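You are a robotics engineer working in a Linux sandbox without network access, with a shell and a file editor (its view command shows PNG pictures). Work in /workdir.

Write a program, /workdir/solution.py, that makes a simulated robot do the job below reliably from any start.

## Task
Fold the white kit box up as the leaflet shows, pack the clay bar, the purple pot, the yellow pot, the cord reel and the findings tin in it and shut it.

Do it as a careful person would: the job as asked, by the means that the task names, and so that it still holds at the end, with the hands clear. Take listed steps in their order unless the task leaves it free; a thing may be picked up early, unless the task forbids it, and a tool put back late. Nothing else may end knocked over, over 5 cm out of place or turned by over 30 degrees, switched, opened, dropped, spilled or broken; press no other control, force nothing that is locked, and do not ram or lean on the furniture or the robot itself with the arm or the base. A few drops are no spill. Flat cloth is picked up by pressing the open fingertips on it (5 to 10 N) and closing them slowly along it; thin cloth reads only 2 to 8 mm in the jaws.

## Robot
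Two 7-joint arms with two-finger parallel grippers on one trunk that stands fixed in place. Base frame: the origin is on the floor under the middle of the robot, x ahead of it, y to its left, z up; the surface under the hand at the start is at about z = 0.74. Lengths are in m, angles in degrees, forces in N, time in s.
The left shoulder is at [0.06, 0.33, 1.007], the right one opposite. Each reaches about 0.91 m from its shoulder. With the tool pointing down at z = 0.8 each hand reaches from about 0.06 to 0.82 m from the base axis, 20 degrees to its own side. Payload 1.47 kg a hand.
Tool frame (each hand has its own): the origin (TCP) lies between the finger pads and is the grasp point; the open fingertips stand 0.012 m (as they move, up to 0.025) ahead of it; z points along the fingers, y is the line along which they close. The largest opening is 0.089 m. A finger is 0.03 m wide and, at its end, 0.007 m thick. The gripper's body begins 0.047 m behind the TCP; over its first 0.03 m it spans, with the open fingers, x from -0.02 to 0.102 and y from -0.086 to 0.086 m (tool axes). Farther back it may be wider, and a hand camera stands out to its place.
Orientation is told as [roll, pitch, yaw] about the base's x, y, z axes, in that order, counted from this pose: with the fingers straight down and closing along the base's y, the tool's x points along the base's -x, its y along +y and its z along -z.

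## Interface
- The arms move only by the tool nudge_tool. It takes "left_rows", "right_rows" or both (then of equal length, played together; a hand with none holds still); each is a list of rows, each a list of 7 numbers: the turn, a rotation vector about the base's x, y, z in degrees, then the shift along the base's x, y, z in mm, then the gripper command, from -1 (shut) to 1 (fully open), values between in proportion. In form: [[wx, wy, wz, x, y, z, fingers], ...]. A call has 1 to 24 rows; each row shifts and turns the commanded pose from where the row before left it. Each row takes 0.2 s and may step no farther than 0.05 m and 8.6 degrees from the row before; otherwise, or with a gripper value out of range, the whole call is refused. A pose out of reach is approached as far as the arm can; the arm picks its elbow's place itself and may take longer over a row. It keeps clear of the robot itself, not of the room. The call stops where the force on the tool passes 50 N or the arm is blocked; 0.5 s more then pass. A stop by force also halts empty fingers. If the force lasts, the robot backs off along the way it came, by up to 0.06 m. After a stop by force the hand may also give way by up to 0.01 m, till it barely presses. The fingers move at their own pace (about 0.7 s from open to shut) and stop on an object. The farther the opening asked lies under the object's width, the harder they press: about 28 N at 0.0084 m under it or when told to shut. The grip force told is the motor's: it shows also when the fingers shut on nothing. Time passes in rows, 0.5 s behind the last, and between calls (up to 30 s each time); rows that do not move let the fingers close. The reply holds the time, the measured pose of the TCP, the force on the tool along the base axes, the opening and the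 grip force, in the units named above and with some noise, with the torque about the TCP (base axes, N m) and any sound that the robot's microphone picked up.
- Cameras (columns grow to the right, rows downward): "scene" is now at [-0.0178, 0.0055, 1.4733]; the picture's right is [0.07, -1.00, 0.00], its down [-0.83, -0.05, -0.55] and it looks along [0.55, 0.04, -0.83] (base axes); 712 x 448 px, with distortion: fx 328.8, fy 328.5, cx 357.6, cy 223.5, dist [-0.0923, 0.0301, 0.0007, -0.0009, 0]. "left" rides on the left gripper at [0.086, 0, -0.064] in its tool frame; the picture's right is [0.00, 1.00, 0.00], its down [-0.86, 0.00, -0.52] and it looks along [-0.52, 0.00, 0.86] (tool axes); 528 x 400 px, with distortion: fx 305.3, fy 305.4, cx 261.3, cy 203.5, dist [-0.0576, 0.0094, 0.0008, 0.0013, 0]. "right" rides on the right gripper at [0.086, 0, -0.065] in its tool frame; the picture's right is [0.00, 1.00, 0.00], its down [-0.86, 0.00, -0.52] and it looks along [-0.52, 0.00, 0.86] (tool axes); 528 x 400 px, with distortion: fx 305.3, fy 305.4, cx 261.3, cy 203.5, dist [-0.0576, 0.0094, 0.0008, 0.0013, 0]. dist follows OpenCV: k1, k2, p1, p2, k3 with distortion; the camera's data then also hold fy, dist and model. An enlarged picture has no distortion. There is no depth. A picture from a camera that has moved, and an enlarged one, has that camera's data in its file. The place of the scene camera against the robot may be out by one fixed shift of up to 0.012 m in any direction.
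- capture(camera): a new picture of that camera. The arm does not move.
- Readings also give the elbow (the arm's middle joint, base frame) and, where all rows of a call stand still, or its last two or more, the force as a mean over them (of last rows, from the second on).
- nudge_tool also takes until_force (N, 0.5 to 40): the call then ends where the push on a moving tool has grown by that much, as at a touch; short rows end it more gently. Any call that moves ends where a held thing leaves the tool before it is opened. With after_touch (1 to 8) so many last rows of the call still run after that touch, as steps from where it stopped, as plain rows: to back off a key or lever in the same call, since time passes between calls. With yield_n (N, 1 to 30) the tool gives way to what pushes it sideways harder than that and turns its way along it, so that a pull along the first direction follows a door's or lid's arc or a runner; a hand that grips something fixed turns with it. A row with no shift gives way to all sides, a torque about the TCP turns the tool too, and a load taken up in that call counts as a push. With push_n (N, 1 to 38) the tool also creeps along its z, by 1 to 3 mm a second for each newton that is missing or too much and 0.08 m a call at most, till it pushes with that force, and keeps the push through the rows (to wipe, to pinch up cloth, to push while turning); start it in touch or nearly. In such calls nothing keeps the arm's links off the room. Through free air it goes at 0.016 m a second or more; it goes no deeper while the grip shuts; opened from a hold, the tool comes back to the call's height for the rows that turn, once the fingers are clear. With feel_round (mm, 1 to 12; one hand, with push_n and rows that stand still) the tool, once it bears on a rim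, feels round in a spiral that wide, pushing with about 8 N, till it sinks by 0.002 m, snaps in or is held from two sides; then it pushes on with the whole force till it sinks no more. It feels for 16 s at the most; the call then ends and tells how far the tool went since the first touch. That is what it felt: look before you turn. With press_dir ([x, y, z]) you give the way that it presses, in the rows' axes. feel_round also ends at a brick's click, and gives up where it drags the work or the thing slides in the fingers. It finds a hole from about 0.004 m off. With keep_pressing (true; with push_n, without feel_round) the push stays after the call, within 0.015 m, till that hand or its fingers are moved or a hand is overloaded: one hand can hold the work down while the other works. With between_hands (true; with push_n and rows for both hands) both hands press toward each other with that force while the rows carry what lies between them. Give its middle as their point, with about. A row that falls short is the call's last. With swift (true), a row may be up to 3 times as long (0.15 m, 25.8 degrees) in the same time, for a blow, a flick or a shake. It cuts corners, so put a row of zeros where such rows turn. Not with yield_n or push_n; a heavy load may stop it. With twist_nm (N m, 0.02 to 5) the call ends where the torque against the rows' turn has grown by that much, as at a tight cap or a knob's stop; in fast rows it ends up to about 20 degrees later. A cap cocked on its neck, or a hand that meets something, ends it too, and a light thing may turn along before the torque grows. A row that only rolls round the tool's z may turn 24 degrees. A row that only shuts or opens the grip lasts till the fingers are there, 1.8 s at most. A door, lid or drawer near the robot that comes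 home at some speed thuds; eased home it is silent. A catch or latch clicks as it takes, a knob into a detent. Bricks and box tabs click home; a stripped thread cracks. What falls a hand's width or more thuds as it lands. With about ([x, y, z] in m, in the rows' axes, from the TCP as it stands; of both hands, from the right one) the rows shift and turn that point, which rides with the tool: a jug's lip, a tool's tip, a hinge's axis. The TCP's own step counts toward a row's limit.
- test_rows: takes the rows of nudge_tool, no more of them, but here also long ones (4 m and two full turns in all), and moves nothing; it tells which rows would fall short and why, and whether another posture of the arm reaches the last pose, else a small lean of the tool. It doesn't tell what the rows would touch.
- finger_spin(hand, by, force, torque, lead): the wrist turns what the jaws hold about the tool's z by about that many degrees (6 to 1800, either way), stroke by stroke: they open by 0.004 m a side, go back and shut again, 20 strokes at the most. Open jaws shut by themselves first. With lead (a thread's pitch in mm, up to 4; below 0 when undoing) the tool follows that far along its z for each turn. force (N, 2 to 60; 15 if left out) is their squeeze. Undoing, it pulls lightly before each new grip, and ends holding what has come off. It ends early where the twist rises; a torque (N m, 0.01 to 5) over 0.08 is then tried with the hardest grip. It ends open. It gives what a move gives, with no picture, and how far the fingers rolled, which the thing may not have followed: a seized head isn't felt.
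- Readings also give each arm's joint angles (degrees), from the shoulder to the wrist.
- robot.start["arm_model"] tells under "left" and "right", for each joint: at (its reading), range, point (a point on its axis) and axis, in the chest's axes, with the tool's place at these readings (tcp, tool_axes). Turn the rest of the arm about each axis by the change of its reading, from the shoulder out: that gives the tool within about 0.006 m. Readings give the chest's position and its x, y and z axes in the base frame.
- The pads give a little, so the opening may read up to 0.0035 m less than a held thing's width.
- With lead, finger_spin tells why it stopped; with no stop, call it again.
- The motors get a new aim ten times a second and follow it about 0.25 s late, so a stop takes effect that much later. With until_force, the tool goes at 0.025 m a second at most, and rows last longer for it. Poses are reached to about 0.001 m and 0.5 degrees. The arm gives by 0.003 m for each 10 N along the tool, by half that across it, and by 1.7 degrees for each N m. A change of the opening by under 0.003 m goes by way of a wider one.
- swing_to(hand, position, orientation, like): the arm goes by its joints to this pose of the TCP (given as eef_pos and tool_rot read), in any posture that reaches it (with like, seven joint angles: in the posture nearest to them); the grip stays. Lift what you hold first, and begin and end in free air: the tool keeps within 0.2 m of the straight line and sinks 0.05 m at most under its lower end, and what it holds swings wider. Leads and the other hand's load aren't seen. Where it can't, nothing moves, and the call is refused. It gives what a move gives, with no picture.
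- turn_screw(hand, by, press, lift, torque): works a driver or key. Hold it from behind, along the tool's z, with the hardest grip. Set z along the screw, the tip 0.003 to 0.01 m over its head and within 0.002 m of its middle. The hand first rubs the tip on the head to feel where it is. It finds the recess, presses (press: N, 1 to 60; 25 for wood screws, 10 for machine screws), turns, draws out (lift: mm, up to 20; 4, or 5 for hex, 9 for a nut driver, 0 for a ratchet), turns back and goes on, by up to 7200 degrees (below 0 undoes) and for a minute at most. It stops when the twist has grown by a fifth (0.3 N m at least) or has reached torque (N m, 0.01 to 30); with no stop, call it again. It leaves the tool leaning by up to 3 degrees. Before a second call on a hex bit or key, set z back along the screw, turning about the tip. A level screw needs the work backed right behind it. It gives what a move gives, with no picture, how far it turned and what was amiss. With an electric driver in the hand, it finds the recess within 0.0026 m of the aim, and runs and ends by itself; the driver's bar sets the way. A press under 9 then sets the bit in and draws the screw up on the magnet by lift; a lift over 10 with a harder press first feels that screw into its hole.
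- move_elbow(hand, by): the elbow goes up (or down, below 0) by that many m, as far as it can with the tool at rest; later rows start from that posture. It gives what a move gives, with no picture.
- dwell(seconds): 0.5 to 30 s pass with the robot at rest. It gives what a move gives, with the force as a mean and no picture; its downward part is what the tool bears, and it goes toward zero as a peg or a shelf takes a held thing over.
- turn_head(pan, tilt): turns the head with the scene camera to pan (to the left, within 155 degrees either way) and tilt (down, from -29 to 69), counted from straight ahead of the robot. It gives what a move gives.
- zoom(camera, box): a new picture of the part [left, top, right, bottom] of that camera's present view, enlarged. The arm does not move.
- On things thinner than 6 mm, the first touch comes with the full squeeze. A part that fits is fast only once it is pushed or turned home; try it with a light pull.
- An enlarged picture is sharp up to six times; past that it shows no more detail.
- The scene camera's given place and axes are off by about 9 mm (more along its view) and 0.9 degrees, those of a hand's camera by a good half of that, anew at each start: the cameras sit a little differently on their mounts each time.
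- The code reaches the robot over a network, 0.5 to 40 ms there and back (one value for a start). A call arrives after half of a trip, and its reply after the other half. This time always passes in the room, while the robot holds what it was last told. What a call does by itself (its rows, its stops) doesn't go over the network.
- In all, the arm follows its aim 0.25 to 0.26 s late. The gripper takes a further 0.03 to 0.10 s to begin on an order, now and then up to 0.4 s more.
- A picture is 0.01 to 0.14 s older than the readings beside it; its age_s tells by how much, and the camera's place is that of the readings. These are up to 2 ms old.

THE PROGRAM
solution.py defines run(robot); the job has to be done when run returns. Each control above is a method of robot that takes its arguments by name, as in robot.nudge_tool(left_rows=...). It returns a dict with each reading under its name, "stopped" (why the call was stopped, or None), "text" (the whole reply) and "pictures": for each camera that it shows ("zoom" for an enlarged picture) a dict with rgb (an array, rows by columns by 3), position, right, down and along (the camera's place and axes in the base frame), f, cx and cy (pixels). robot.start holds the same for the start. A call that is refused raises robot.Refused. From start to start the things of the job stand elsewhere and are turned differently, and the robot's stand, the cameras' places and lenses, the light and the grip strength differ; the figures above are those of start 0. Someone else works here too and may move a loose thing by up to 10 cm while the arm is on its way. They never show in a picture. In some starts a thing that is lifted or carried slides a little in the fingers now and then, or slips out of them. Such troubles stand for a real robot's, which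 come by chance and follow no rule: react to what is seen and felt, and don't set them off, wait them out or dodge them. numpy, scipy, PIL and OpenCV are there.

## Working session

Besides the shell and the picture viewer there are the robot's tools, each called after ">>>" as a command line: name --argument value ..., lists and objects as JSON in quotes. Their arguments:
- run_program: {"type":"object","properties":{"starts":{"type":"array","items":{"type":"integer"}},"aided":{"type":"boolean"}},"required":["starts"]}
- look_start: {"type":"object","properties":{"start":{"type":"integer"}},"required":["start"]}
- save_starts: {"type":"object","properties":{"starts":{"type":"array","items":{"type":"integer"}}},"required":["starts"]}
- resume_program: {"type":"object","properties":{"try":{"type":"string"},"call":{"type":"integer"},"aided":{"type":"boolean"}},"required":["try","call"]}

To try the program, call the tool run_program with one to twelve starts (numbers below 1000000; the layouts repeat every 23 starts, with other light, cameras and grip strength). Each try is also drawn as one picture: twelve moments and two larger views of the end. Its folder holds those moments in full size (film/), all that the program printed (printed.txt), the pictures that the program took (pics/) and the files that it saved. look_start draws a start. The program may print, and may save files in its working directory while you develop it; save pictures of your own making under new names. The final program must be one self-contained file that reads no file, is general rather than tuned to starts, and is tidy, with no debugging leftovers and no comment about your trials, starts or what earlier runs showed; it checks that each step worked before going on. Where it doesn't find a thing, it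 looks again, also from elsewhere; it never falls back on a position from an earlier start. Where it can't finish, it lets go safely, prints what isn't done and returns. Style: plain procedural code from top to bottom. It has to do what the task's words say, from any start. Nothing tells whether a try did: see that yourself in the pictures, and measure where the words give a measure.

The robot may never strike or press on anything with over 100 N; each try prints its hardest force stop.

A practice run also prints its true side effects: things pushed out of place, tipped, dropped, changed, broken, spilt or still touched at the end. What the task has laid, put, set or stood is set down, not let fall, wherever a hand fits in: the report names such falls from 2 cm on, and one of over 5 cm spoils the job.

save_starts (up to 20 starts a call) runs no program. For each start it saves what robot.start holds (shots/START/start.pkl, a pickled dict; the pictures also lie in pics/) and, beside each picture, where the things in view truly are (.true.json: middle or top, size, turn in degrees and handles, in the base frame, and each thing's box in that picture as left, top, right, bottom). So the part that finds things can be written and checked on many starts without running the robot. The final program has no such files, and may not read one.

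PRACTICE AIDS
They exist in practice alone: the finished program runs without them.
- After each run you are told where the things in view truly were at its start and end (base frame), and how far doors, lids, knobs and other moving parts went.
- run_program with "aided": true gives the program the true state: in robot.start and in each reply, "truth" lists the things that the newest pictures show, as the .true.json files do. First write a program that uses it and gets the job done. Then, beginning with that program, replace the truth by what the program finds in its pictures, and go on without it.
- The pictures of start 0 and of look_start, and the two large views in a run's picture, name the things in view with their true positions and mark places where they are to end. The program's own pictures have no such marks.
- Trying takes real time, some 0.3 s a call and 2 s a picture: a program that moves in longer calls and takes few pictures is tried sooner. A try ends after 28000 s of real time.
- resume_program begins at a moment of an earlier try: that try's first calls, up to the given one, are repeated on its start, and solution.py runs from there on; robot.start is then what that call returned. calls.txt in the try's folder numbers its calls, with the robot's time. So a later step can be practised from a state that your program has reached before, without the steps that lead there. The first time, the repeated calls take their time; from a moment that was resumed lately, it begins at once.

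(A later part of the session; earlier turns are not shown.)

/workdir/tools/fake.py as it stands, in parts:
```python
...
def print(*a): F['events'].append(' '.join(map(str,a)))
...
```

>>> run_program --starts '[100,101,108,109,111,112]'

```text
start 100: the program ran to its end; ended at 948 s after 522 calls; force stops 0; side effects: none; picture: runs/105_start100/film.png
truly, at the start (base frame, m): white kit box middle [0.484, 0.059, 0.741], turned -89.0 degrees; clay bar middle [0.76, -0.178, 0.751], turned -42.0 degrees; white kit box inside top [0.486, 0.059, 0.743], turned -89.0 degrees; purple pot middle [0.897, -0.194, 0.752], turned 153.0 degrees; yellow pot middle [0.806, -0.082, 0.752], turned 65.0 degrees; cord reel middle [0.612, -0.116, 0.752], turned -59.0 degrees; findings tin middle [0.444, -0.199, 0.75], turned -49.0 degrees; leaflet middle [0.608, -0.355, 0.873], turned -179.0 degrees; white kit box right front ear middle [0.383, -0.056, 0.741], turned to -0.0 degrees (shut 90.0, open 0.0); white kit box front wall middle [0.383, 0.057, 0.741], turned to -0.0 degrees (shut 90.0, open 0.0); white kit box wall top middle [0.355, 0.057, 0.741], turned to -0.0 degrees (shut 90.0, open 0.0); white kit box right side middle [0.485, -0.055, 0.741], turned to 0.0 degrees (shut 90.0, open 0.0); white kit box inner wall middle [0.327, 0.056, 0.741], turned to 0.0 degrees (shut 90.0, open 0.0); white kit box left front ear middle [0.38, 0.171, 0.741], turned to -0.0 degrees (shut 90.0, open 0.0); white kit box left side middle [0.482, 0.172, 0.741], turned to 0.0 degrees (shut 90.0, open 0.0); white kit box right back ear middle [0.586, -0.053, 0.741], turned to 0.0 degrees (shut 90.0, open 0.0)
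truly, at the end (base frame, m): white kit box middle [0.392, 0.057, 0.741], turned -85.0 degrees; white kit box inside top [0.394, 0.057, 0.743], turned -85.0 degrees; white kit box left side middle [0.384, 0.146, 0.766], turned to 89.7 degrees (shut 90.0, open 0.0); white kit box left lid wing middle [0.389, 0.14, 0.768], turned to 94.3 degrees (shut 90.0, open 0.0); white kit box right side middle [0.4, -0.032, 0.766], turned to 89.7 degrees (shut 90.0, open 0.0); white kit box right lid wing middle [0.404, -0.027, 0.768], turned to 89.9 degrees (shut 90.0, open 0.0); white kit box left front ear middle [0.313, 0.11, 0.766], turned to 89.6 degrees (shut 90.0, open 0.0); white kit box right back ear middle [0.471, 0.002, 0.766], turned to 89.4 degrees (shut 90.0, open 0.0); white kit box left back ear middle [0.459, 0.125, 0.766], turned to 89.4 degrees (shut 90.0, open 0.0); leaflet middle [0.608, -0.355, 0.873], turned -179.0 degrees; white kit box lid middle [0.399, 0.058, 0.787], turned to 95.0 degrees (shut 90.0, open 0.0); white kit box wall top middle [0.319, 0.05, 0.791], turned to 87.0 degrees (shut 90.0, open 0.0); white kit box right front ear middle [0.324, -0.009, 0.766], turned to 89.6 degrees (shut 90.0, open 0.0); white kit box inner wall middle [0.322, 0.051, 0.767], turned to 92.1 degrees (shut 90.0, open 0.0); white kit box lid flap middle [0.327, 0.051, 0.764], turned to 84.7 degrees (shut 90.0, open 0.0); white kit box front wall middle [0.315, 0.05, 0.766], turned to 89.4 degrees (shut 90.0, open 0.0)
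truly, parts that move: white kit box right front ear turns from 90 (shut) to 0 (open) degrees: -0 at the start, -0 to 163.1 on the way, 89.6 at the end; white kit box front wall turns from 90 (shut) to 0 (open) degrees: -0 at the start, -0 to 90.7 on the way, 89.4 at the end; white kit box wall top turns from 90 (shut) to 0 (open) degrees: -0 at the start, -0 to 89.4 on the way, 87 at the end; white kit box right side turns from 90 (shut) to 0 (open) degrees: 0 at the start, 0 to 125 on the way, 89.7 at the end; white kit box inner wall turns from 90 (shut) to 0 (open) degrees: 0 at the start, 0 to 110.7 on the way, 92.1 at the end; white kit box left front ear turns from 90 (shut) to 0 (open) degrees: -0 at the start, -0 to 161 on the way, 89.6 at the end; white kit box left side turns from 90 (shut) to 0 (open) degrees: 0 at the start, -0.1 to 126.9 on the way, 89.7 at the end; white kit box right back ear turns from 90 (shut) to 0 (open) degrees: 0 at the start, 0 to 162.5 on the way, 89.4 at the end
Trouble in fold_side: the fingertip slips off the card's edge
Trouble in pack: stopped in row 8 (right hand): the held thing left the tool; the commanded pose is now the measured one
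The box is folded, packed and shut.

start 101: the program ran to its end; ended at 910 s after 465 calls; force stops 1, the hardest at 50 N; side effects: none; picture: runs/105_start101/film.png
truly, at the start (base frame, m): white kit box middle [0.583, 0.093, 0.741], turned -25.0 degrees; clay bar middle [0.729, -0.109, 0.751], turned 162.0 degrees; white kit box inside top [0.584, 0.094, 0.743], turned -25.0 degrees; purple pot middle [0.824, 0.213, 0.752], turned 65.0 degrees; yellow pot middle [0.782, 0.054, 0.752], turned 51.0 degrees; cord reel middle [0.581, -0.285, 0.752], turned 38.0 degrees; findings tin middle [0.608, -0.172, 0.75], turned 53.0 degrees; white kit box left side middle [0.48, 0.14, 0.741], turned to 0.0 degrees (shut 90.0, open 0.0); white kit box left front ear middle [0.437, 0.047, 0.741], turned to -0.0 degrees (shut 90.0, open 0.0); white kit box left back ear middle [0.522, 0.232, 0.741], turned to 0.0 degrees (shut 90.0, open 0.0); white kit box inner wall middle [0.517, -0.05, 0.741], turned to -0.0 degrees (shut 90.0, open 0.0); white kit box front wall middle [0.541, 0.001, 0.741], turned to -0.0 degrees (shut 90.0, open 0.0); white kit box back wall middle [0.625, 0.184, 0.741], turned to -0.0 degrees (shut 90.0, open 0.0); white kit box wall top middle [0.529, -0.025, 0.741], turned to -0.0 degrees (shut 90.0, open 0.0); white kit box left lid wing middle [0.573, 0.318, 0.741], turned to 0.0 degrees (shut 90.0, open 0.0); white kit box lid middle [0.666, 0.272, 0.741], turned to -0.0 degrees (shut 90.0, open 0.0)
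truly, at the end (base frame, m): white kit box middle [0.416, -0.013, 0.741], turned -81.0 degrees; yellow pot middle [0.434, -0.046, 0.755], turned 86.0 degrees; white kit box left side middle [0.402, 0.075, 0.766], turned to 89.7 degrees (shut 90.0, open 0.0); white kit box left lid wing middle [0.407, 0.069, 0.768], turned to 96.8 degrees (shut 90.0, open 0.0); white kit box left back ear middle [0.479, 0.06, 0.766], turned to 89.5 degrees (shut 90.0, open 0.0); white kit box right side middle [0.431, -0.101, 0.766], turned to 89.7 degrees (shut 90.0, open 0.0); white kit box right lid wing middle [0.434, -0.095, 0.768], turned to 91.1 degrees (shut 90.0, open 0.0); white kit box left front ear middle [0.334, 0.035, 0.766], turned to 89.6 degrees (shut 90.0, open 0.0); white kit box lid middle [0.423, -0.011, 0.787], turned to 94.6 degrees (shut 90.0, open 0.0); white kit box right back ear middle [0.499, -0.062, 0.766], turned to 89.5 degrees (shut 90.0, open 0.0); white kit box back wall middle [0.493, 0.0, 0.766], turned to 88.1 degrees (shut 90.0, open 0.0); white kit box wall top middle [0.344, -0.024, 0.791], turned to 86.9 degrees (shut 90.0, open 0.0); white kit box right front ear middle [0.353, -0.083, 0.766], turned to 89.6 degrees (shut 90.0, open 0.0); white kit box inner wall middle [0.347, -0.024, 0.767], turned to 92.2 degrees (shut 90.0, open 0.0); white kit box lid flap middle [0.352, -0.023, 0.764], turned to 85.2 degrees (shut 90.0, open 0.0); white kit box front wall middle [0.34, -0.025, 0.766], turned to 89.4 degrees (shut 90.0, open 0.0)
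truly, parts that move: white kit box left side turns from 90 (shut) to 0 (open) degrees: 0 at the start, 0 to 127.5 on the way, 89.7 at the end; white kit box left front ear turns from 90 (shut) to 0 (open) degrees: -0 at the start, -0 to 163.7 on the way, 89.6 at the end; white kit box left back ear turns from 90 (shut) to 0 (open) degrees: 0 at the start, 0 to 164.1 on the way, 89.5 at the end; white kit box inner wall turns from 90 (shut) to 0 (open) degrees: -0 at the start, -0 to 110.4 on the way, 92.2 at the end; white kit box front wall turns from 90 (shut) to 0 (open) degrees: -0 at the start, -0.1 to 90.5 on the way, 89.4 at the end; white kit box back wall turns from 90 (shut) to 0 (open) degrees: -0 at the start, -0.1 to 90.5 on the way, 88.1 at the end; white kit box wall top turns from 90 (shut) to 0 (open) degrees: -0 at the start, -0 to 89.3 on the way, 86.9 at the end; white kit box left lid wing turns from 90 (shut) to 0 (open) degrees: 0 at the start, 0 to 168.3 on the way, 96.8 at the end
Trouble in fold_side: stopped in row 2 (right hand): the force on the tool passed its limit at 50 N (the readings are from after the stop); the commanded pose is now the measured one
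The box is folded, packed and shut.

start 108: the program ran to its end; ended at 854 s after 440 calls; force stops 0; side effects: none; picture: runs/105_start108/film.png
truly, at the start (base frame, m): white kit box middle [0.551, 0.012, 0.741], turned -81.0 degrees; clay bar middle [0.637, -0.185, 0.751], turned 64.0 degrees; white kit box inside top [0.553, 0.012, 0.743], turned -81.0 degrees; purple pot middle [0.809, -0.104, 0.752], turned 52.0 degrees; yellow pot middle [0.788, -0.189, 0.752], turned 98.0 degrees; cord reel middle [0.533, -0.2, 0.752], turned 19.0 degrees; findings tin middle [0.42, -0.195, 0.75], turned 80.0 degrees; leaflet middle [0.614, -0.358, 0.873], turned 179.0 degrees; white kit box left front ear middle [0.432, 0.108, 0.741], turned to -0.0 degrees (shut 90.0, open 0.0); white kit box inner wall middle [0.397, -0.013, 0.741], turned to 0.0 degrees (shut 90.0, open 0.0); white kit box wall top middle [0.424, -0.009, 0.741], turned to -0.0 degrees (shut 90.0, open 0.0); white kit box front wall middle [0.451, -0.004, 0.741], turned to -0.0 degrees (shut 90.0, open 0.0); white kit box right front ear middle [0.468, -0.117, 0.741], turned to -0.0 degrees (shut 90.0, open 0.0); white kit box left side middle [0.534, 0.124, 0.741], turned to 0.0 degrees (shut 90.0, open 0.0); white kit box right side middle [0.569, -0.101, 0.741], turned to 0.0 degrees (shut 90.0, open 0.0); white kit box left back ear middle [0.633, 0.139, 0.741], turned to 0.0 degrees (shut 90.0, open 0.0)
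truly, at the end (base frame, m): white kit box middle [0.412, 0.003, 0.741], turned -80.0 degrees; leaflet middle [0.614, -0.358, 0.873], turned 179.0 degrees; white kit box left side middle [0.397, 0.091, 0.766], turned to 89.7 degrees (shut 90.0, open 0.0); white kit box left lid wing middle [0.403, 0.086, 0.769], turned to 93.9 degrees (shut 90.0, open 0.0); white kit box left back ear middle [0.474, 0.076, 0.766], turned to 89.4 degrees (shut 90.0, open 0.0); white kit box right side middle [0.427, -0.085, 0.766], turned to 89.7 degrees (shut 90.0, open 0.0); white kit box right lid wing middle [0.431, -0.079, 0.768], turned to 90.4 degrees (shut 90.0, open 0.0); white kit box left front ear middle [0.33, 0.05, 0.766], turned to 89.6 degrees (shut 90.0, open 0.0); white kit box lid middle [0.419, 0.004, 0.787], turned to 94.9 degrees (shut 90.0, open 0.0); white kit box right back ear middle [0.495, -0.046, 0.766], turned to 89.4 degrees (shut 90.0, open 0.0); white kit box back wall middle [0.488, 0.016, 0.766], turned to 87.6 degrees (shut 90.0, open 0.0); white kit box wall top middle [0.339, -0.009, 0.791], turned to 87.3 degrees (shut 90.0, open 0.0); white kit box lid flap middle [0.348, -0.008, 0.764], turned to 84.8 degrees (shut 90.0, open 0.0); white kit box inner wall middle [0.343, -0.009, 0.767], turned to 91.9 degrees (shut 90.0, open 0.0); white kit box front wall middle [0.336, -0.01, 0.766], turned to 89.4 degrees (shut 90.0, open 0.0)
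truly, parts that move: white kit box left front ear turns from 90 (shut) to 0 (open) degrees: -0 at the start, -0 to 160.9 on the way, 89.6 at the end; white kit box inner wall turns from 90 (shut) to 0 (open) degrees: 0 at the start, 0 to 110.4 on the way, 91.9 at the end; white kit box wall top turns from 90 (shut) to 0 (open) degrees: -0 at the start, -0 to 89.5 on the way, 87.3 at the end; white kit box front wall turns from 90 (shut) to 0 (open) degrees: -0 at the start, -0.1 to 90.6 on the way, 89.4 at the end; white kit box right front ear turns from 90 (shut) to 0 (open) degrees: -0 at the start, -0 to 162.8 on the way, 89.6 at the end; white kit box left side turns from 90 (shut) to 0 (open) degrees: 0 at the start, 0 to 126.5 on the way, 89.7 at the end; white kit box right side turns from 90 (shut) to 0 (open) degrees: 0 at the start, 0 to 127 on the way, 89.7 at the end; white kit box left back ear turns from 90 (shut) to 0 (open) degrees: 0 at the start, 0 to 163.1 on the way, 89.4 at the end
The box is folded, packed and shut.

start 109: the program ran to its end; ended at 940 s after 486 calls; force stops 0; side effects: none; picture: runs/105_start109/film.png
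truly, at the start (base frame, m): white kit box middle [0.608, 0.191, 0.741], turned -26.0 degrees; clay bar middle [0.835, 0.153, 0.751], turned -155.0 degrees; white kit box inside top [0.609, 0.193, 0.743], turned -26.0 degrees; purple pot middle [0.904, 0.267, 0.752], turned -12.0 degrees; yellow pot middle [0.781, 0.091, 0.752], turned -153.0 degrees; cord reel middle [0.719, 0.001, 0.752], turned 66.0 degrees; findings tin middle [0.623, -0.168, 0.75], turned -75.0 degrees; white kit box left back ear middle [0.55, 0.331, 0.741], turned to 0.0 degrees (shut 90.0, open 0.0); white kit box left side middle [0.506, 0.241, 0.741], turned to 0.0 degrees (shut 90.0, open 0.0); white kit box inner wall middle [0.54, 0.05, 0.741], turned to 0.0 degrees (shut 90.0, open 0.0); white kit box wall top middle [0.552, 0.075, 0.741], turned to -0.0 degrees (shut 90.0, open 0.0); white kit box left lid wing middle [0.603, 0.416, 0.741], turned to 0.0 degrees (shut 90.0, open 0.0); white kit box left front ear middle [0.461, 0.149, 0.741], turned to -0.0 degrees (shut 90.0, open 0.0); white kit box back wall middle [0.653, 0.282, 0.741], turned to -0.0 degrees (shut 90.0, open 0.0); white kit box front wall middle [0.564, 0.1, 0.741], turned to -0.0 degrees (shut 90.0, open 0.0); white kit box right front ear middle [0.666, 0.049, 0.741], turned to -0.0 degrees (shut 90.0, open 0.0)
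truly, at the end (base frame, m): white kit box middle [0.409, 0.123, 0.741], turned -97.0 degrees; purple pot middle [0.416, 0.085, 0.755], turned -148.0 degrees; white kit box left side middle [0.42, 0.212, 0.766], turned to 89.7 degrees (shut 90.0, open 0.0); white kit box right lid wing middle [0.403, 0.039, 0.768], turned to 90.9 degrees (shut 90.0, open 0.0); white kit box right back ear middle [0.474, 0.053, 0.766], turned to 89.5 degrees (shut 90.0, open 0.0); white kit box right side middle [0.398, 0.035, 0.766], turned to 89.7 degrees (shut 90.0, open 0.0); white kit box left lid wing middle [0.423, 0.205, 0.768], turned to 95.1 degrees (shut 90.0, open 0.0); white kit box wall top middle [0.336, 0.132, 0.791], turned to 87.2 degrees (shut 90.0, open 0.0); white kit box front wall middle [0.333, 0.133, 0.766], turned to 89.4 degrees (shut 90.0, open 0.0); white kit box inner wall middle [0.34, 0.132, 0.767], turned to 91.9 degrees (shut 90.0, open 0.0); white kit box lid middle [0.416, 0.122, 0.787], turned to 94.7 degrees (shut 90.0, open 0.0); white kit box back wall middle [0.486, 0.114, 0.766], turned to 87.9 degrees (shut 90.0, open 0.0); white kit box lid flap middle [0.344, 0.131, 0.764], turned to 85.1 degrees (shut 90.0, open 0.0); white kit box left back ear middle [0.489, 0.176, 0.766], turned to 89.5 degrees (shut 90.0, open 0.0); white kit box right front ear middle [0.329, 0.073, 0.766], turned to 89.6 degrees (shut 90.0, open 0.0); leaflet middle [0.884, -0.047, 0.873], turned -135.0 degrees
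truly, parts that move: white kit box left back ear turns from 90 (shut) to 0 (open) degrees: 0 at the start, 0 to 163.7 on the way, 89.5 at the end; white kit box left side turns from 90 (shut) to 0 (open) degrees: 0 at the start, 0 to 124.1 on the way, 89.7 at the end; white kit box inner wall turns from 90 (shut) to 0 (open) degrees: 0 at the start, 0 to 110.5 on the way, 91.9 at the end; white kit box wall top turns from 90 (shut) to 0 (open) degrees: -0 at the start, -0 to 89.5 on the way, 87.2 at the end; white kit box left lid wing turns from 90 (shut) to 0 (open) degrees: 0 at the start, 0 to 164.4 on the way, 95.1 at the end; white kit box left front ear turns from 90 (shut) to 0 (open) degrees: -0 at the start, -0 to 161.3 on the way, 89.6 at the end; white kit box back wall turns from 90 (shut) to 0 (open) degrees: -0 at the start, -0.4 to 90.5 on the way, 87.9 at the end; white kit box front wall turns from 90 (shut) to 0 (open) degrees: -0 at the start, -0.1 to 90.6 on the way, 89.4 at the end
Trouble in pack: the findings tin was missed
The box is folded, packed and shut.

start 111: the program ran to its end; ended at 954 s after 529 calls; force stops 0; side effects: none; picture: runs/105_start111/film.png
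truly, at the start (base frame, m): white kit box middle [0.568, 0.067, 0.741], turned -102.0 degrees; clay bar middle [0.734, -0.202, 0.751], turned -162.0 degrees; white kit box inside top [0.57, 0.066, 0.743], turned -102.0 degrees; purple pot middle [0.881, -0.239, 0.752], turned 87.0 degrees; yellow pot middle [0.831, -0.109, 0.752], turned -5.0 degrees; cord reel middle [0.609, -0.185, 0.752], turned -114.0 degrees; findings tin middle [0.542, -0.147, 0.75], turned -175.0 degrees; white kit box wall top middle [0.442, 0.094, 0.741], turned to -0.0 degrees (shut 90.0, open 0.0); white kit box inner wall middle [0.415, 0.1, 0.741], turned to 0.0 degrees (shut 90.0, open 0.0); white kit box front wall middle [0.469, 0.088, 0.741], turned to -0.0 degrees (shut 90.0, open 0.0); leaflet middle [0.61, -0.359, 0.873], turned -180.0 degrees; white kit box left front ear middle [0.492, 0.2, 0.741], turned to -0.0 degrees (shut 90.0, open 0.0); white kit box right front ear middle [0.444, -0.022, 0.741], turned to -0.0 degrees (shut 90.0, open 0.0); white kit box left side middle [0.592, 0.178, 0.741], turned to 0.0 degrees (shut 90.0, open 0.0); white kit box right side middle [0.544, -0.044, 0.741], turned to 0.0 degrees (shut 90.0, open 0.0); white kit box back wall middle [0.667, 0.045, 0.741], turned to -0.0 degrees (shut 90.0, open 0.0)
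truly, at the end (base frame, m): white kit box middle [0.407, 0.045, 0.741], turned -85.0 degrees; clay bar middle [0.458, 0.049, 0.754], turned -84.0 degrees; white kit box inside top [0.409, 0.045, 0.743], turned -85.0 degrees; purple pot middle [0.372, 0.076, 0.755], turned -88.0 degrees; yellow pot middle [0.421, 0.011, 0.755], turned -18.0 degrees; cord reel middle [0.376, 0.006, 0.755], turned -114.0 degrees; findings tin middle [0.486, -0.095, 0.75], turned -118.0 degrees; leaflet middle [0.61, -0.359, 0.873], turned -180.0 degrees; white kit box left lid wing middle [0.567, 0.143, 0.827], turned to 95.8 degrees (shut 90.0, open 0.0); white kit box lid flap middle [0.636, 0.067, 0.869], turned to 70.7 degrees (shut 90.0, open 0.0); white kit box lid middle [0.583, 0.062, 0.809], turned to -0.6 degrees (shut 90.0, open 0.0); white kit box right lid wing middle [0.583, -0.023, 0.827], turned to 90.1 degrees (shut 90.0, open 0.0); white kit box left back ear middle [0.477, 0.114, 0.766], turned to 84.9 degrees (shut 90.0, open 0.0); white kit box left side middle [0.399, 0.134, 0.766], turned to 89.3 degrees (shut 90.0, open 0.0); white kit box back wall middle [0.504, 0.054, 0.756], turned to 34.6 degrees (shut 90.0, open 0.0); white kit box right side middle [0.416, -0.044, 0.766], turned to 89.0 degrees (shut 90.0, open 0.0)
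truly, parts that move: white kit box wall top turns from 90 (shut) to 0 (open) degrees: -0 at the start, -0 to 89.2 on the way, 87.4 at the end; white kit box inner wall turns from 90 (shut) to 0 (open) degrees: 0 at the start, 0 to 110.5 on the way, 91.7 at the end; white kit box front wall turns from 90 (shut) to 0 (open) degrees: -0 at the start, -0.1 to 90.7 on the way, 89.4 at the end; white kit box left front ear turns from 90 (shut) to 0 (open) degrees: -0 at the start, -0 to 162.4 on the way, 89.6 at the end; white kit box right front ear turns from 90 (shut) to 0 (open) degrees: -0 at the start, -0 to 163.3 on the way, 89.6 at the end; white kit box left side turns from 90 (shut) to 0 (open) degrees: 0 at the start, 0 to 126.7 on the way, 89.3 at the end; white kit box right side turns from 90 (shut) to 0 (open) degrees: 0 at the start, 0 to 125.3 on the way, 89 at the end; white kit box back wall turns from 90 (shut) to 0 (open) degrees: -0 at the start, -0.2 to 34.7 on the way, 34.6 at the end
Trouble in pack: the findings tin did not come to stand
Trouble in pack: the findings tin did not come to stand
Trouble in pack: the findings tin did not come to stand
Trouble in pack: the findings tin did not come to stand
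Trouble in pack: the findings tin did not come to stand
Not done: pack the findings tin, shut the lid.

start 112: the program ran to its end; ended at 849 s after 446 calls; force stops 0; side effects: none; picture: runs/105_start112/film.png
truly, at the start (base frame, m): white kit box middle [0.512, 0.057, 0.741], turned -77.0 degrees; clay bar middle [0.681, -0.177, 0.751], turned -111.0 degrees; white kit box inside top [0.513, 0.058, 0.743], turned -77.0 degrees; purple pot middle [0.758, -0.172, 0.752], turned 161.0 degrees; yellow pot middle [0.857, -0.264, 0.752], turned -93.0 degrees; cord reel middle [0.453, -0.164, 0.752], turned 90.0 degrees; findings tin middle [0.325, -0.259, 0.75], turned -70.0 degrees; white kit box left side middle [0.486, 0.168, 0.741], turned to 0.0 degrees (shut 90.0, open 0.0); white kit box left front ear middle [0.386, 0.144, 0.741], turned to -0.0 degrees (shut 90.0, open 0.0); white kit box front wall middle [0.413, 0.034, 0.741], turned to -0.0 degrees (shut 90.0, open 0.0); white kit box wall top middle [0.386, 0.028, 0.741], turned to -0.0 degrees (shut 90.0, open 0.0); white kit box inner wall middle [0.359, 0.022, 0.741], turned to -0.0 degrees (shut 90.0, open 0.0); white kit box left back ear middle [0.584, 0.191, 0.741], turned to 0.0 degrees (shut 90.0, open 0.0); white kit box back wall middle [0.61, 0.08, 0.741], turned to -0.0 degrees (shut 90.0, open 0.0); leaflet middle [0.6, -0.347, 0.873], turned -180.0 degrees; white kit box right side middle [0.538, -0.053, 0.741], turned to 0.0 degrees (shut 90.0, open 0.0)
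truly, at the end (base frame, m): white kit box middle [0.412, 0.029, 0.741], turned -83.0 degrees; findings tin middle [0.383, -0.013, 0.753], turned 0.0 degrees; leaflet middle [0.6, -0.347, 0.873], turned -180.0 degrees; white kit box left side middle [0.401, 0.117, 0.766], turned to 89.7 degrees (shut 90.0, open 0.0); white kit box left lid wing middle [0.407, 0.111, 0.768], turned to 95.6 degrees (shut 90.0, open 0.0); white kit box right side middle [0.422, -0.06, 0.766], turned to 89.7 degrees (shut 90.0, open 0.0); white kit box right lid wing middle [0.426, -0.055, 0.768], turned to 90.4 degrees (shut 90.0, open 0.0); white kit box left back ear middle [0.477, 0.098, 0.766], turned to 89.5 degrees (shut 90.0, open 0.0); white kit box left front ear middle [0.332, 0.079, 0.766], turned to 89.6 degrees (shut 90.0, open 0.0); white kit box right back ear middle [0.492, -0.024, 0.766], turned to 89.5 degrees (shut 90.0, open 0.0); white kit box lid middle [0.419, 0.029, 0.787], turned to 95.0 degrees (shut 90.0, open 0.0); white kit box wall top middle [0.339, 0.02, 0.791], turned to 87.1 degrees (shut 90.0, open 0.0); white kit box right front ear middle [0.346, -0.04, 0.766], turned to 89.6 degrees (shut 90.0, open 0.0); white kit box back wall middle [0.489, 0.038, 0.766], turned to 87.6 degrees (shut 90.0, open 0.0); white kit box inner wall middle [0.343, 0.02, 0.767], turned to 92.1 degrees (shut 90.0, open 0.0); white kit box lid flap middle [0.347, 0.021, 0.764], turned to 84.7 degrees (shut 90.0, open 0.0)
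truly, parts that move: white kit box left side turns from 90 (shut) to 0 (open) degrees: 0 at the start, 0 to 126 on the way, 89.7 at the end; white kit box left front ear turns from 90 (shut) to 0 (open) degrees: -0 at the start, -0 to 163.6 on the way, 89.6 at the end; white kit box front wall turns from 90 (shut) to 0 (open) degrees: -0 at the start, -0.1 to 90.6 on the way, 89.4 at the end; white kit box wall top turns from 90 (shut) to 0 (open) degrees: -0 at the start, -0 to 89.2 on the way, 87.1 at the end; white kit box inner wall turns from 90 (shut) to 0 (open) degrees: -0 at the start, -0 to 110.5 on the way, 92.1 at the end; white kit box left back ear turns from 90 (shut) to 0 (open) degrees: 0 at the start, 0 to 163.1 on the way, 89.5 at the end; white kit box back wall turns from 90 (shut) to 0 (open) degrees: -0 at the start, -0.1 to 90.5 on the way, 87.6 at the end; white kit box right side turns from 90 (shut) to 0 (open) degrees: 0 at the start, 0 to 123.3 on the way, 89.7 at the end
The box is folded, packed and shut.
```

View /workdir/runs/105_start111/film.png

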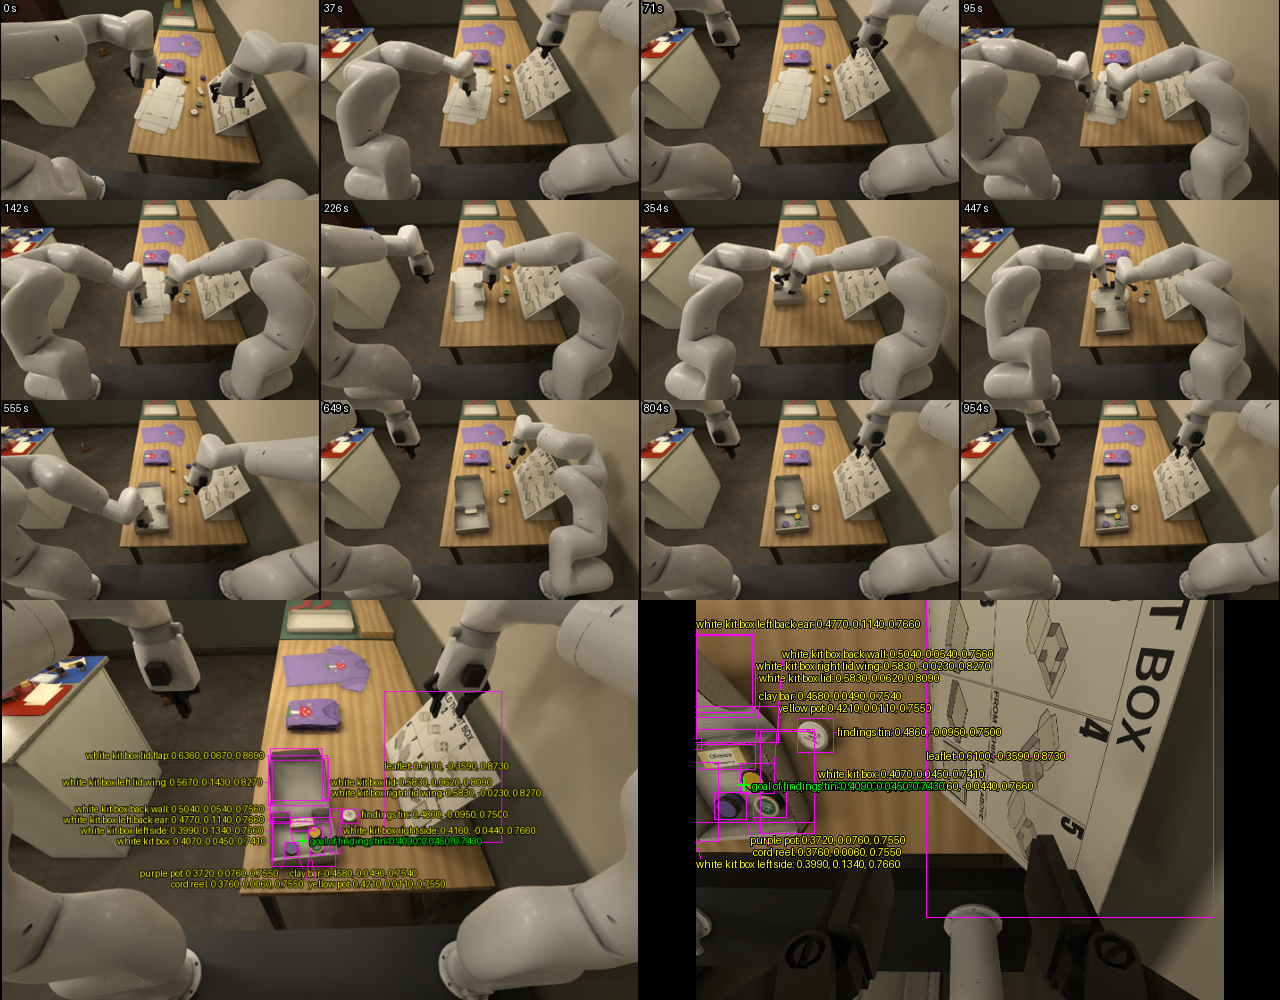

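```bash
cd /workdir; ls runs/105_start111; ls runs/105_start111/pics | grep -v json | tail -90 | tr '\n' ' '; python3 -c "
import numpy as np
b=np.array([407,45]);a=np.radians(5)
R=np.array([[np.cos(a),-np.sin(a)],[np.sin(a),np.cos(a)]])
for n,p in dict(bar=(458,49),purple=(372,76),yellow=(421,11),reel=(376,6),tin=(486,-95)).items(): print(n,((np.array(p)-b)@R).round())
"; cat tools/fake.py | head -60
```

```text
calls.txt
film
film.png
pics
printed.txt
solution.py
101_zoom.png 110_zoom.png 111_zoom.png 117_zoom.png 137_zoom.png 138_zoom.png 144_zoom.png 169_zoom.png 170_zoom.png 175_zoom.png 200_zoom.png 201_zoom.png 206_zoom.png 228_zoom.png 259_zoom.png 260_zoom.png 261_zoom.png 262_zoom.png 263_zoom.png 264_zoom.png 265_zoom.png 266_scene.png 267_zoom.png 269_zoom.png 277_zoom.png 278_zoom.png 284_zoom.png 300_left.png 302_zoom.png 303_zoom.png 309_zoom.png 326_zoom.png 327_zoom.png 332_zoom.png 350_zoom.png 356_zoom.png 370_zoom.png 373_zoom.png 374_zoom.png 375_zoom.png 378_right.png 391_zoom.png 392_zoom.png 393_zoom.png 394_zoom.png 404_zoom.png 405_zoom.png 406_zoom.png 407_zoom.png 410_right.png 427_zoom.png 429_zoom.png 430_zoom.png 431_zoom.png 436_right.png 451_zoom.png 452_zoom.png 453_zoom.png 454_zoom.png 457_right.png 472_zoom.png 474_zoom.png 475_zoom.png 476_zoom.png 479_right.png 495_zoom.png 496_zoom.png 497_zoom.png 498_zoom.png 499_zoom.png 502_right.png 516_zoom.png 517_zoom.png 518_zoom.png 519_zoom.png 520_zoom.png 525_right.png 539_zoom.png 540_zoom.png 541_zoom.png 542_zoom.png 543_zoom.png 546_right.png 561_zoom.png 562_zoom.png 563_zoom.png 564_zoom.png 565_zoom.png 568_right.png 583_zoom.png bar [51. -0.]
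purple [-32.  34.]
yellow [ 11. -35.]
reel [-34. -36.]
tin [  66. -146.]
# kinematic stand-in for the robot: no physics, vision replaced by the stand-in's own places
import os
os.environ['OMP_NUM_THREADS']=os.environ['OPENBLAS_NUM_THREADS']='1'
exec(open('/workdir/tools/ld.py').read())
cv2.setNumThreads(1)
STATES=pickle.load(open('/workdir/states.pkl','rb'))
F={}
class Fake:
    class Refused(Exception): pass
    def __init__(s):
        R=about_z(180)@TOOL_DOWN
        s.p={h:np.array([545,300*SIGN[h],1104.]) for h in SIGN}; s.R={h:R.copy() for h in SIGN}; s.w={h:0. for h in SIGN}; s.held=None; s.path=[]; s.n=0
    def reply(s,stopped=None):
        r={'stopped':stopped,'text':''}
        for h in SIGN:
            r[h+'_eef_pos']=(s.p[h]/1000).tolist(); r[h+'_tool_rot']=Rotation.from_matrix(s.R[h]@TOOL_DOWN).as_euler('xyz',degrees=True).tolist()
            r[h+'_width']=s.w[h]/1000; r[h+'_joint angles']=[0]*7; r[h+'_grip_force']=20 if s.held and s.held[1]==h else 0; r[h+'_contact_force']=[0,0,0]; r[h+'_elbow']=[.12,.33*SIGN[h],1.3]
        return r
    def dwell(s,**k): return s.reply()
    def swing_to(s,**k): return s.reply()
    def tip(s,h): return s.p[h]+s.R[h][:,2]*tip_ahead(s.w[h]/44.5-1)
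    def nudge_tool(s,until_force=None,push_n=None,**k):
        s.n+=1
        for h in SIGN:
            for row in k.get(h+'_rows',[]):
                s.p[h]=s.p[h]+row[3:6]; s.R[h]=rotation(row[:3])@s.R[h]; w=44.5*(row[6]+1); t=s.tip(h); z=t[2]-S['table']
                s.path.append((s.n,h,s.p[h].copy(),s.R[h].copy()))
                if F.get('disturb') and not s.held and np.linalg.norm(np.r_[F['true'][F['disturb'][0]][:2],752]-t)<130:
                    F['true'][F['disturb'][0]]=F['disturb'][1]; F['disturb']=None
                if s.held and s.held[1]==h:
                    n,_,span,rel,Rrel=s.held; c=s.p[h]+s.R[h]@rel; F['true'][n]=np.r_[c[:2],bearing((s.R[h]@Rrel)[:,0])]
                    if w>span: s.held=None; s.w[h]=w; F['events'].append(f'set {n} {c[:2].round()} b{to_box(c)[:2].round()}')
                    elif until_force and c[2]<S['table']+3*in_tray(c): return s.reply('as much as was asked')
                    continue
                for n,pl in F['true'].items():
                    d=np.linalg.norm(pl[:2]-t[:2]); L,W,H=THINGS[n][0]
                    span=W if L==W or abs(s.R[h][:2,1]@about_z(pl[2])[:2,0])<.7 else L
                    if d<22 and z<25 and w<span<s.w[h]:
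                        s.held=(n,h,span,s.R[h].T@(np.r_[pl[:2],S['table']+3*in_tray(pl)]-s.p[h]),s.R[h].T@about_z(pl[2])); w=span-1
                        F['events'].append(f'pick {n} {h} {tool_turn(s.R[h]).round()}')
                    elif d<15 and s.w[h]<1 and z<H+5:
                        if until_force: return s.reply('as much as was asked')
                        if push_n: F['true'][n]=pl+(*row[3:5],0); F['events']+=['draw '+n]*(F['events'][-1:]!=['draw '+n])
                s.w[h]=w
        return s.reply()
def look(): return None
def measure_fold(*a,**k): return 1
def capture(c): return None
def moved_things():
    m=[n for n in loose_things() if np.abs(F['true'][n]-S['things'][n])[:2].max()>10]
    for n in m: see_from_head(n)
    return m
def see_thing(name,centre,reach,view=None,sure=.66,tilt=None):
    ok=np.abs(F['true'][name][:2]-centre[:2]).max()<=reach
    if ok: S['things'][name]=F['true'][name].copy()
    return ok
def see_from_head(name,tilt=None): S['things'][name]=F['true'][name].copy(); return True
def slide_box(goal):
    for n in F['true']:
        if in_tray(F['true'][n]): F['true'][n]=np.r_[to_world(to_box((*F['true'][n][:2],0)),goal)[:2],F['true'][n][2]+goal[2]-S['box'][2]]
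```

```bash
cd /workdir; python3 -c "
from PIL import Image
n=['391','427','472','495','516','583']
ims=[Image.open(f'runs/105_start111/pics/{k}_zoom.png').convert('RGB') for k in n]
w,h=ims[0].size; print(w,h)
W=Image.new('RGB',(w*2,h*3))
for i,m in enumerate(ims): W.paste(m,(i%2*w,i//2*h))
W.save('tmp.png')
"; grep -n "" runs/105_start111/calls.txt | sed -n '415,470p' | cut -d: -f2- | tr '\n' ';'; cat src/dev.py
```

```text
712 449
415 754.6 s nudge_tool;416 755.5 s nudge_tool;417 756.9 s nudge_tool;418 758.4 s nudge_tool;419 762.1 s nudge_tool;420 763.1 s swing_to;421 764.0 s swing_to;422 764.0 s zoom;423 766.4 s swing_to;424 766.4 s zoom;425 767.7 s zoom;426 767.7 s zoom;427 773.0 s nudge_tool;428 774.0 s dwell;429 774.0 s capture;430 774.7 s nudge_tool;431 777.2 s nudge_tool;432 778.3 s nudge_tool;433 779.2 s nudge_tool;434 784.9 s nudge_tool;435 786.0 s nudge_tool;436 787.0 s nudge_tool;437 787.9 s nudge_tool;438 793.0 s nudge_tool;439 797.3 s nudge_tool;440 798.2 s nudge_tool;441 799.1 s nudge_tool;442 800.6 s nudge_tool;443 804.1 s nudge_tool;444 804.1 s zoom;445 804.4 s zoom;446 805.0 s zoom;447 806.5 s zoom;448 806.5 s zoom;449 812.0 s nudge_tool;450 813.0 s dwell;451 813.0 s capture;452 813.7 s nudge_tool;453 816.2 s nudge_tool;454 817.3 s nudge_tool;455 818.2 s nudge_tool;456 822.3 s nudge_tool;457 823.3 s nudge_tool;458 824.2 s nudge_tool;459 829.3 s nudge_tool;460 833.7 s nudge_tool;461 834.6 s nudge_tool;462 835.5 s nudge_tool;463 837.0 s nudge_tool;464 840.5 s nudge_tool;465 840.5 s zoom;466 840.8 s zoom;467 841.4 s zoom;468 843.0 s zoom;469 843.0 s zoom;470 851.2 s nudge_tool;

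# ================= development only =================
import pickle, re, traceback, time
np.set_printoptions(precision=1, suppress=True, linewidth=200)
LOG = open('log.txt', 'w'); D = {'n': 0, 'T': {}, 'views': [], 'N': {}, 'last': {}, 'depth': 0}
def log(*a):
    LOG.write(re.sub(r'\[ ', '[', re.sub(' +', ' ', ' '.join(map(str, a)))) + '\n'); LOG.flush()
TN = {'left side':'left side','right side':'right side','left front ear':'left front ear','right front ear':'right front ear','left back ear':'left back ear','right back ear':'right back ear','front wall':'front','wall top':'rim','inner wall':'inner','back wall':'back','lid':'lid','lid flap':'flap','left lid wing':'left wing','right lid wing':'right wing'}
SHORT = {'left side':'LS','right side':'RS','left front ear':'LF','right front ear':'RF','left back ear':'LB','right back ear':'RB','front':'FW','rim':'WT','inner':'IW','back':'BW','lid':'LID','flap':'FL','left wing':'LW','right wing':'RW'}
def true_box():
    N = D['N']
    if 'white kit box' not in N: return None
    b = N['white kit box']; yaw = b['yaw'] + 90; c = np.array(b['centre'][:2]) * 1000
    return np.array([*c, wrapped(yaw)])
def true_folds():
    return {TN[k]: v['now'] for k, v in D['N'].items() if k in TN}
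def changes():
    s = ''
    for k, v in true_folds().items():
        if abs(v - D['last'].get(k, 0)) > 1.9: s += f'{SHORT[k]}{v:.0f} '; D['last'][k] = v
    b = true_box()
    if b is not None:
        e = np.r_[to_box((*b[:2], 0))[:2], wrapped(b[2] - S['box'][2]), D['N']['white kit box']['tilt']]
        if np.abs(e - D['last'].get('box', 0)).max() > 1.2: s += f'off{e.round().astype(int)} '; D['last']['box'] = e
    for n in THINGS:
        if n in D['N']:
            t = D['N'][n]; p = np.r_[np.array(t['centre']) * 1000, t.get('tilt', 0)]
            if np.abs(p - D['last'].get(n, 0)).max() > 3: s += f"<{n.split()[0]}{p.round().astype(int)} b{to_box(p[:3])[:2].round().astype(int)}> "; D['last'][n] = p
    return s
class Proxy:
    def __init__(s, r): s.r = r; s.start = r.start; s.Refused = r.Refused; s.take(r.start)
    def take(s, rep):
        if 'truth' in rep:
            D['N'] = {t['name'].replace('white kit box ', ''): t for t in rep['truth']}; D['T'].update(D['N'])
    def __getattr__(s, name):
        def f(**kw):
            rep = getattr(s.r, name)(**kw); D['n'] += 1; s.take(rep)
            if 'left_eef_pos' in rep:
                S['now'] = rep
                fr = [x.name for x in traceback.extract_stack()[:-1] if x.name not in ('play', 'f', 'w', '<module>', '<listcomp>')]
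                t = f"{D['n']} [{rep['time_s']:.0f}] {'/'.join(fr[-3:])}: "
                for h in SIGN:
                    if h + '_rows' in kw or kw.get('hand') == h or (name == 'dwell' and np.linalg.norm(force(h)) > 1.5):
                        t += f"{h[0].upper()}{tip(h)} f{force(h)} " + (f"w{opening(h):.0f} " if opening(h) > .5 else '')
                    elif np.linalg.norm(force(h)) > 4: t += f"({h[0]}{force(h).round().astype(int)}) "
                t += changes()
                ey = rep['right_elbow'][1] * 1000; D['ey'] = min(D.get('ey', 0), ey)
                if ey < -345 and ('right_rows' in kw or kw.get('hand') == 'right'): t += f"ELBOW{ey:.0f} J{rep['right_joint angles'][:3]} "
                elif 'JOINTS' in globals() and ('right_rows' in kw or kw.get('hand') == 'right'): t += f"e{ey:.0f} J{rep['right_joint angles'][:3]} "
                if rep['stopped']: t += 'STOP ' + ('touch' if 'as much as was asked' in rep['stopped'] else str(rep['stopped'])[:200])
                for l in rep['text'].split('\n'):
                    if l.strip() and not re.match(r'(time_s|left_|right_|chest|head pan|left joints|right joints|stopped in|stops so|hardest press)', l): t += ' | ' + l[:200]
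                log(t)
            return rep
        return f
_as_view = as_view
def as_view(picture, camera):
    v = _as_view(picture, camera)
    D['views'].append({'n': D['n'], 'view': {**v, 'rgb': v['rgb'].astype(np.uint8)}, 'truth': dict(D['N']), 'state': state()})
    return v
def state():
    import copy
    st = copy.deepcopy({k: ({**v, 'rgb': np.zeros(v['rgb'].shape[:2] + (0,))} if k == 'overview' else v) for k, v in S.items() if k not in ('robot', 'now', 'chart')})
    return {**st, 'chart': S['chart']} if 'chart' in S else st
def traced(name, show=None, mark=False):
    g = globals().get(name)
    if g is None: return
    def w(*a, **k):
        if mark: log('>>', name, *[x for x in a if isinstance(x, (str, int))], 'at call', D['n']); D.setdefault('marks', {})[D['n']] = state()
        r = g(*a, **k)
        if show: log('  ', name, show(r, *a))
        return r
    globals()[name] = w
def box_err():
    b = true_box()
    return f"box{S['box']} err{None if b is None else S['box'] - b}"
traced('calibrate', lambda r, *a: f"{np.abs(r - S['box']).max():.1f} {box_err()} table{S['table']:.1f} " + ' '.join(str(v) for v in S['mount'].values()))
traced('search_box', lambda r, *a: f"{r[0]:.2f} {r[1]}")
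def thing_err(n):
    if n not in S['things'] or n not in D['T']: return f'{n}: -'
    t = D['T'][n]; e = S['things'][n] - (*np.array(t['centre'][:2]) * 1000, t['yaw']); e[2] = (e[2] + 90) % 180 - 90 if n == 'clay bar' else 0
    return f'{n} err{e}'
_fit_box = fit_box
def fit_box(*a):
    r = _fit_box(*a)
    if 'chart' in S: log(f"  fit_box {r[1]:.2f} err{r[0] - true_box() if true_box() is not None else None}")
    return r
traced('measure_fold', lambda r, v, n, *a: f"{n} {S['folds'][n]:.0f} fit{r:.2f} true {true_folds().get(n)}")
traced('lid_gap', lambda r: r)
traced('spot', lambda r, v, n, *a: f"{n} t{a[0]} r{a[2]} {r[0]:.2f}")
traced('best_pose', lambda r, *a: f"{S['box']} -> {r} stuck {a[2]}")
traced('see_thing', lambda r, n, *a: thing_err(n) if r else n + ' unseen')
traced('plan_grip', lambda r, n: f"{n} gap{r[1]:.0f} {r[2:]}")
traced('plan_draw', lambda r, n: f"{n} gap{r[0]:.0f} {r[1:]}")
_attempt = attempt
def attempt(step, *a):
    log('>>', step.__name__, *a, 'at call', D['n']); D.setdefault('marks', {})[D['n']] = state()
    if 'STOP_AT' in globals() and step.__name__ == STOP_AT: raise KeyboardInterrupt
    return _attempt(step, *a)
_print = print
def print(*a):
    log('PRINT', *a); _print(*a)
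def once(step, *a):
    try: step(*a)
    except RuntimeError as e: log('TROUBLE', e)
def from_step(words):
    for w, step, *a in STEPS[[s[0] for s in STEPS].index(words):]:
        if not attempt(step, *a): log('GAVE UP', w); return
_run = run
def run(robot):
    p = Proxy(robot); t0 = time.time()
    try:
        if 'RESUME' in globals():
            S['tilt'] = dict.fromkeys(THINGS, 0); S['tried'] = []; S.update(pickle.loads(RESUME)); S['robot'] = p; S['now'] = robot.start; D['n'] = RESUME_N
            if 'left_eef_pos' not in robot.start: pause(0.5)
            dev_run()
        else: _run(p)
    except BaseException: log(traceback.format_exc()[-900:])
    log('END real', round(time.time() - t0), 'elbow', D.get('ey'))
    log('FINAL', ' '.join(f"{SHORT[k]}{v:.0f}" for k, v in ((TN[k], t['now']) for k, t in D['T'].items() if k in TN)))
    for v in D['views']:
        v['view']['rgb'] = cv2.imencode('.jpg', v['view']['rgb'][..., ::-1], [cv2.IMWRITE_JPEG_QUALITY, 98, cv2.IMWRITE_JPEG_SAMPLING_FACTOR, cv2.IMWRITE_JPEG_SAMPLING_FACTOR_444])[1]
        v['state'].pop('chart', None)
    pickle.dump({'views': D['views'], 'marks': D.get('marks', {}), 'end': state()}, open('data.pkl', 'wb'))
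```

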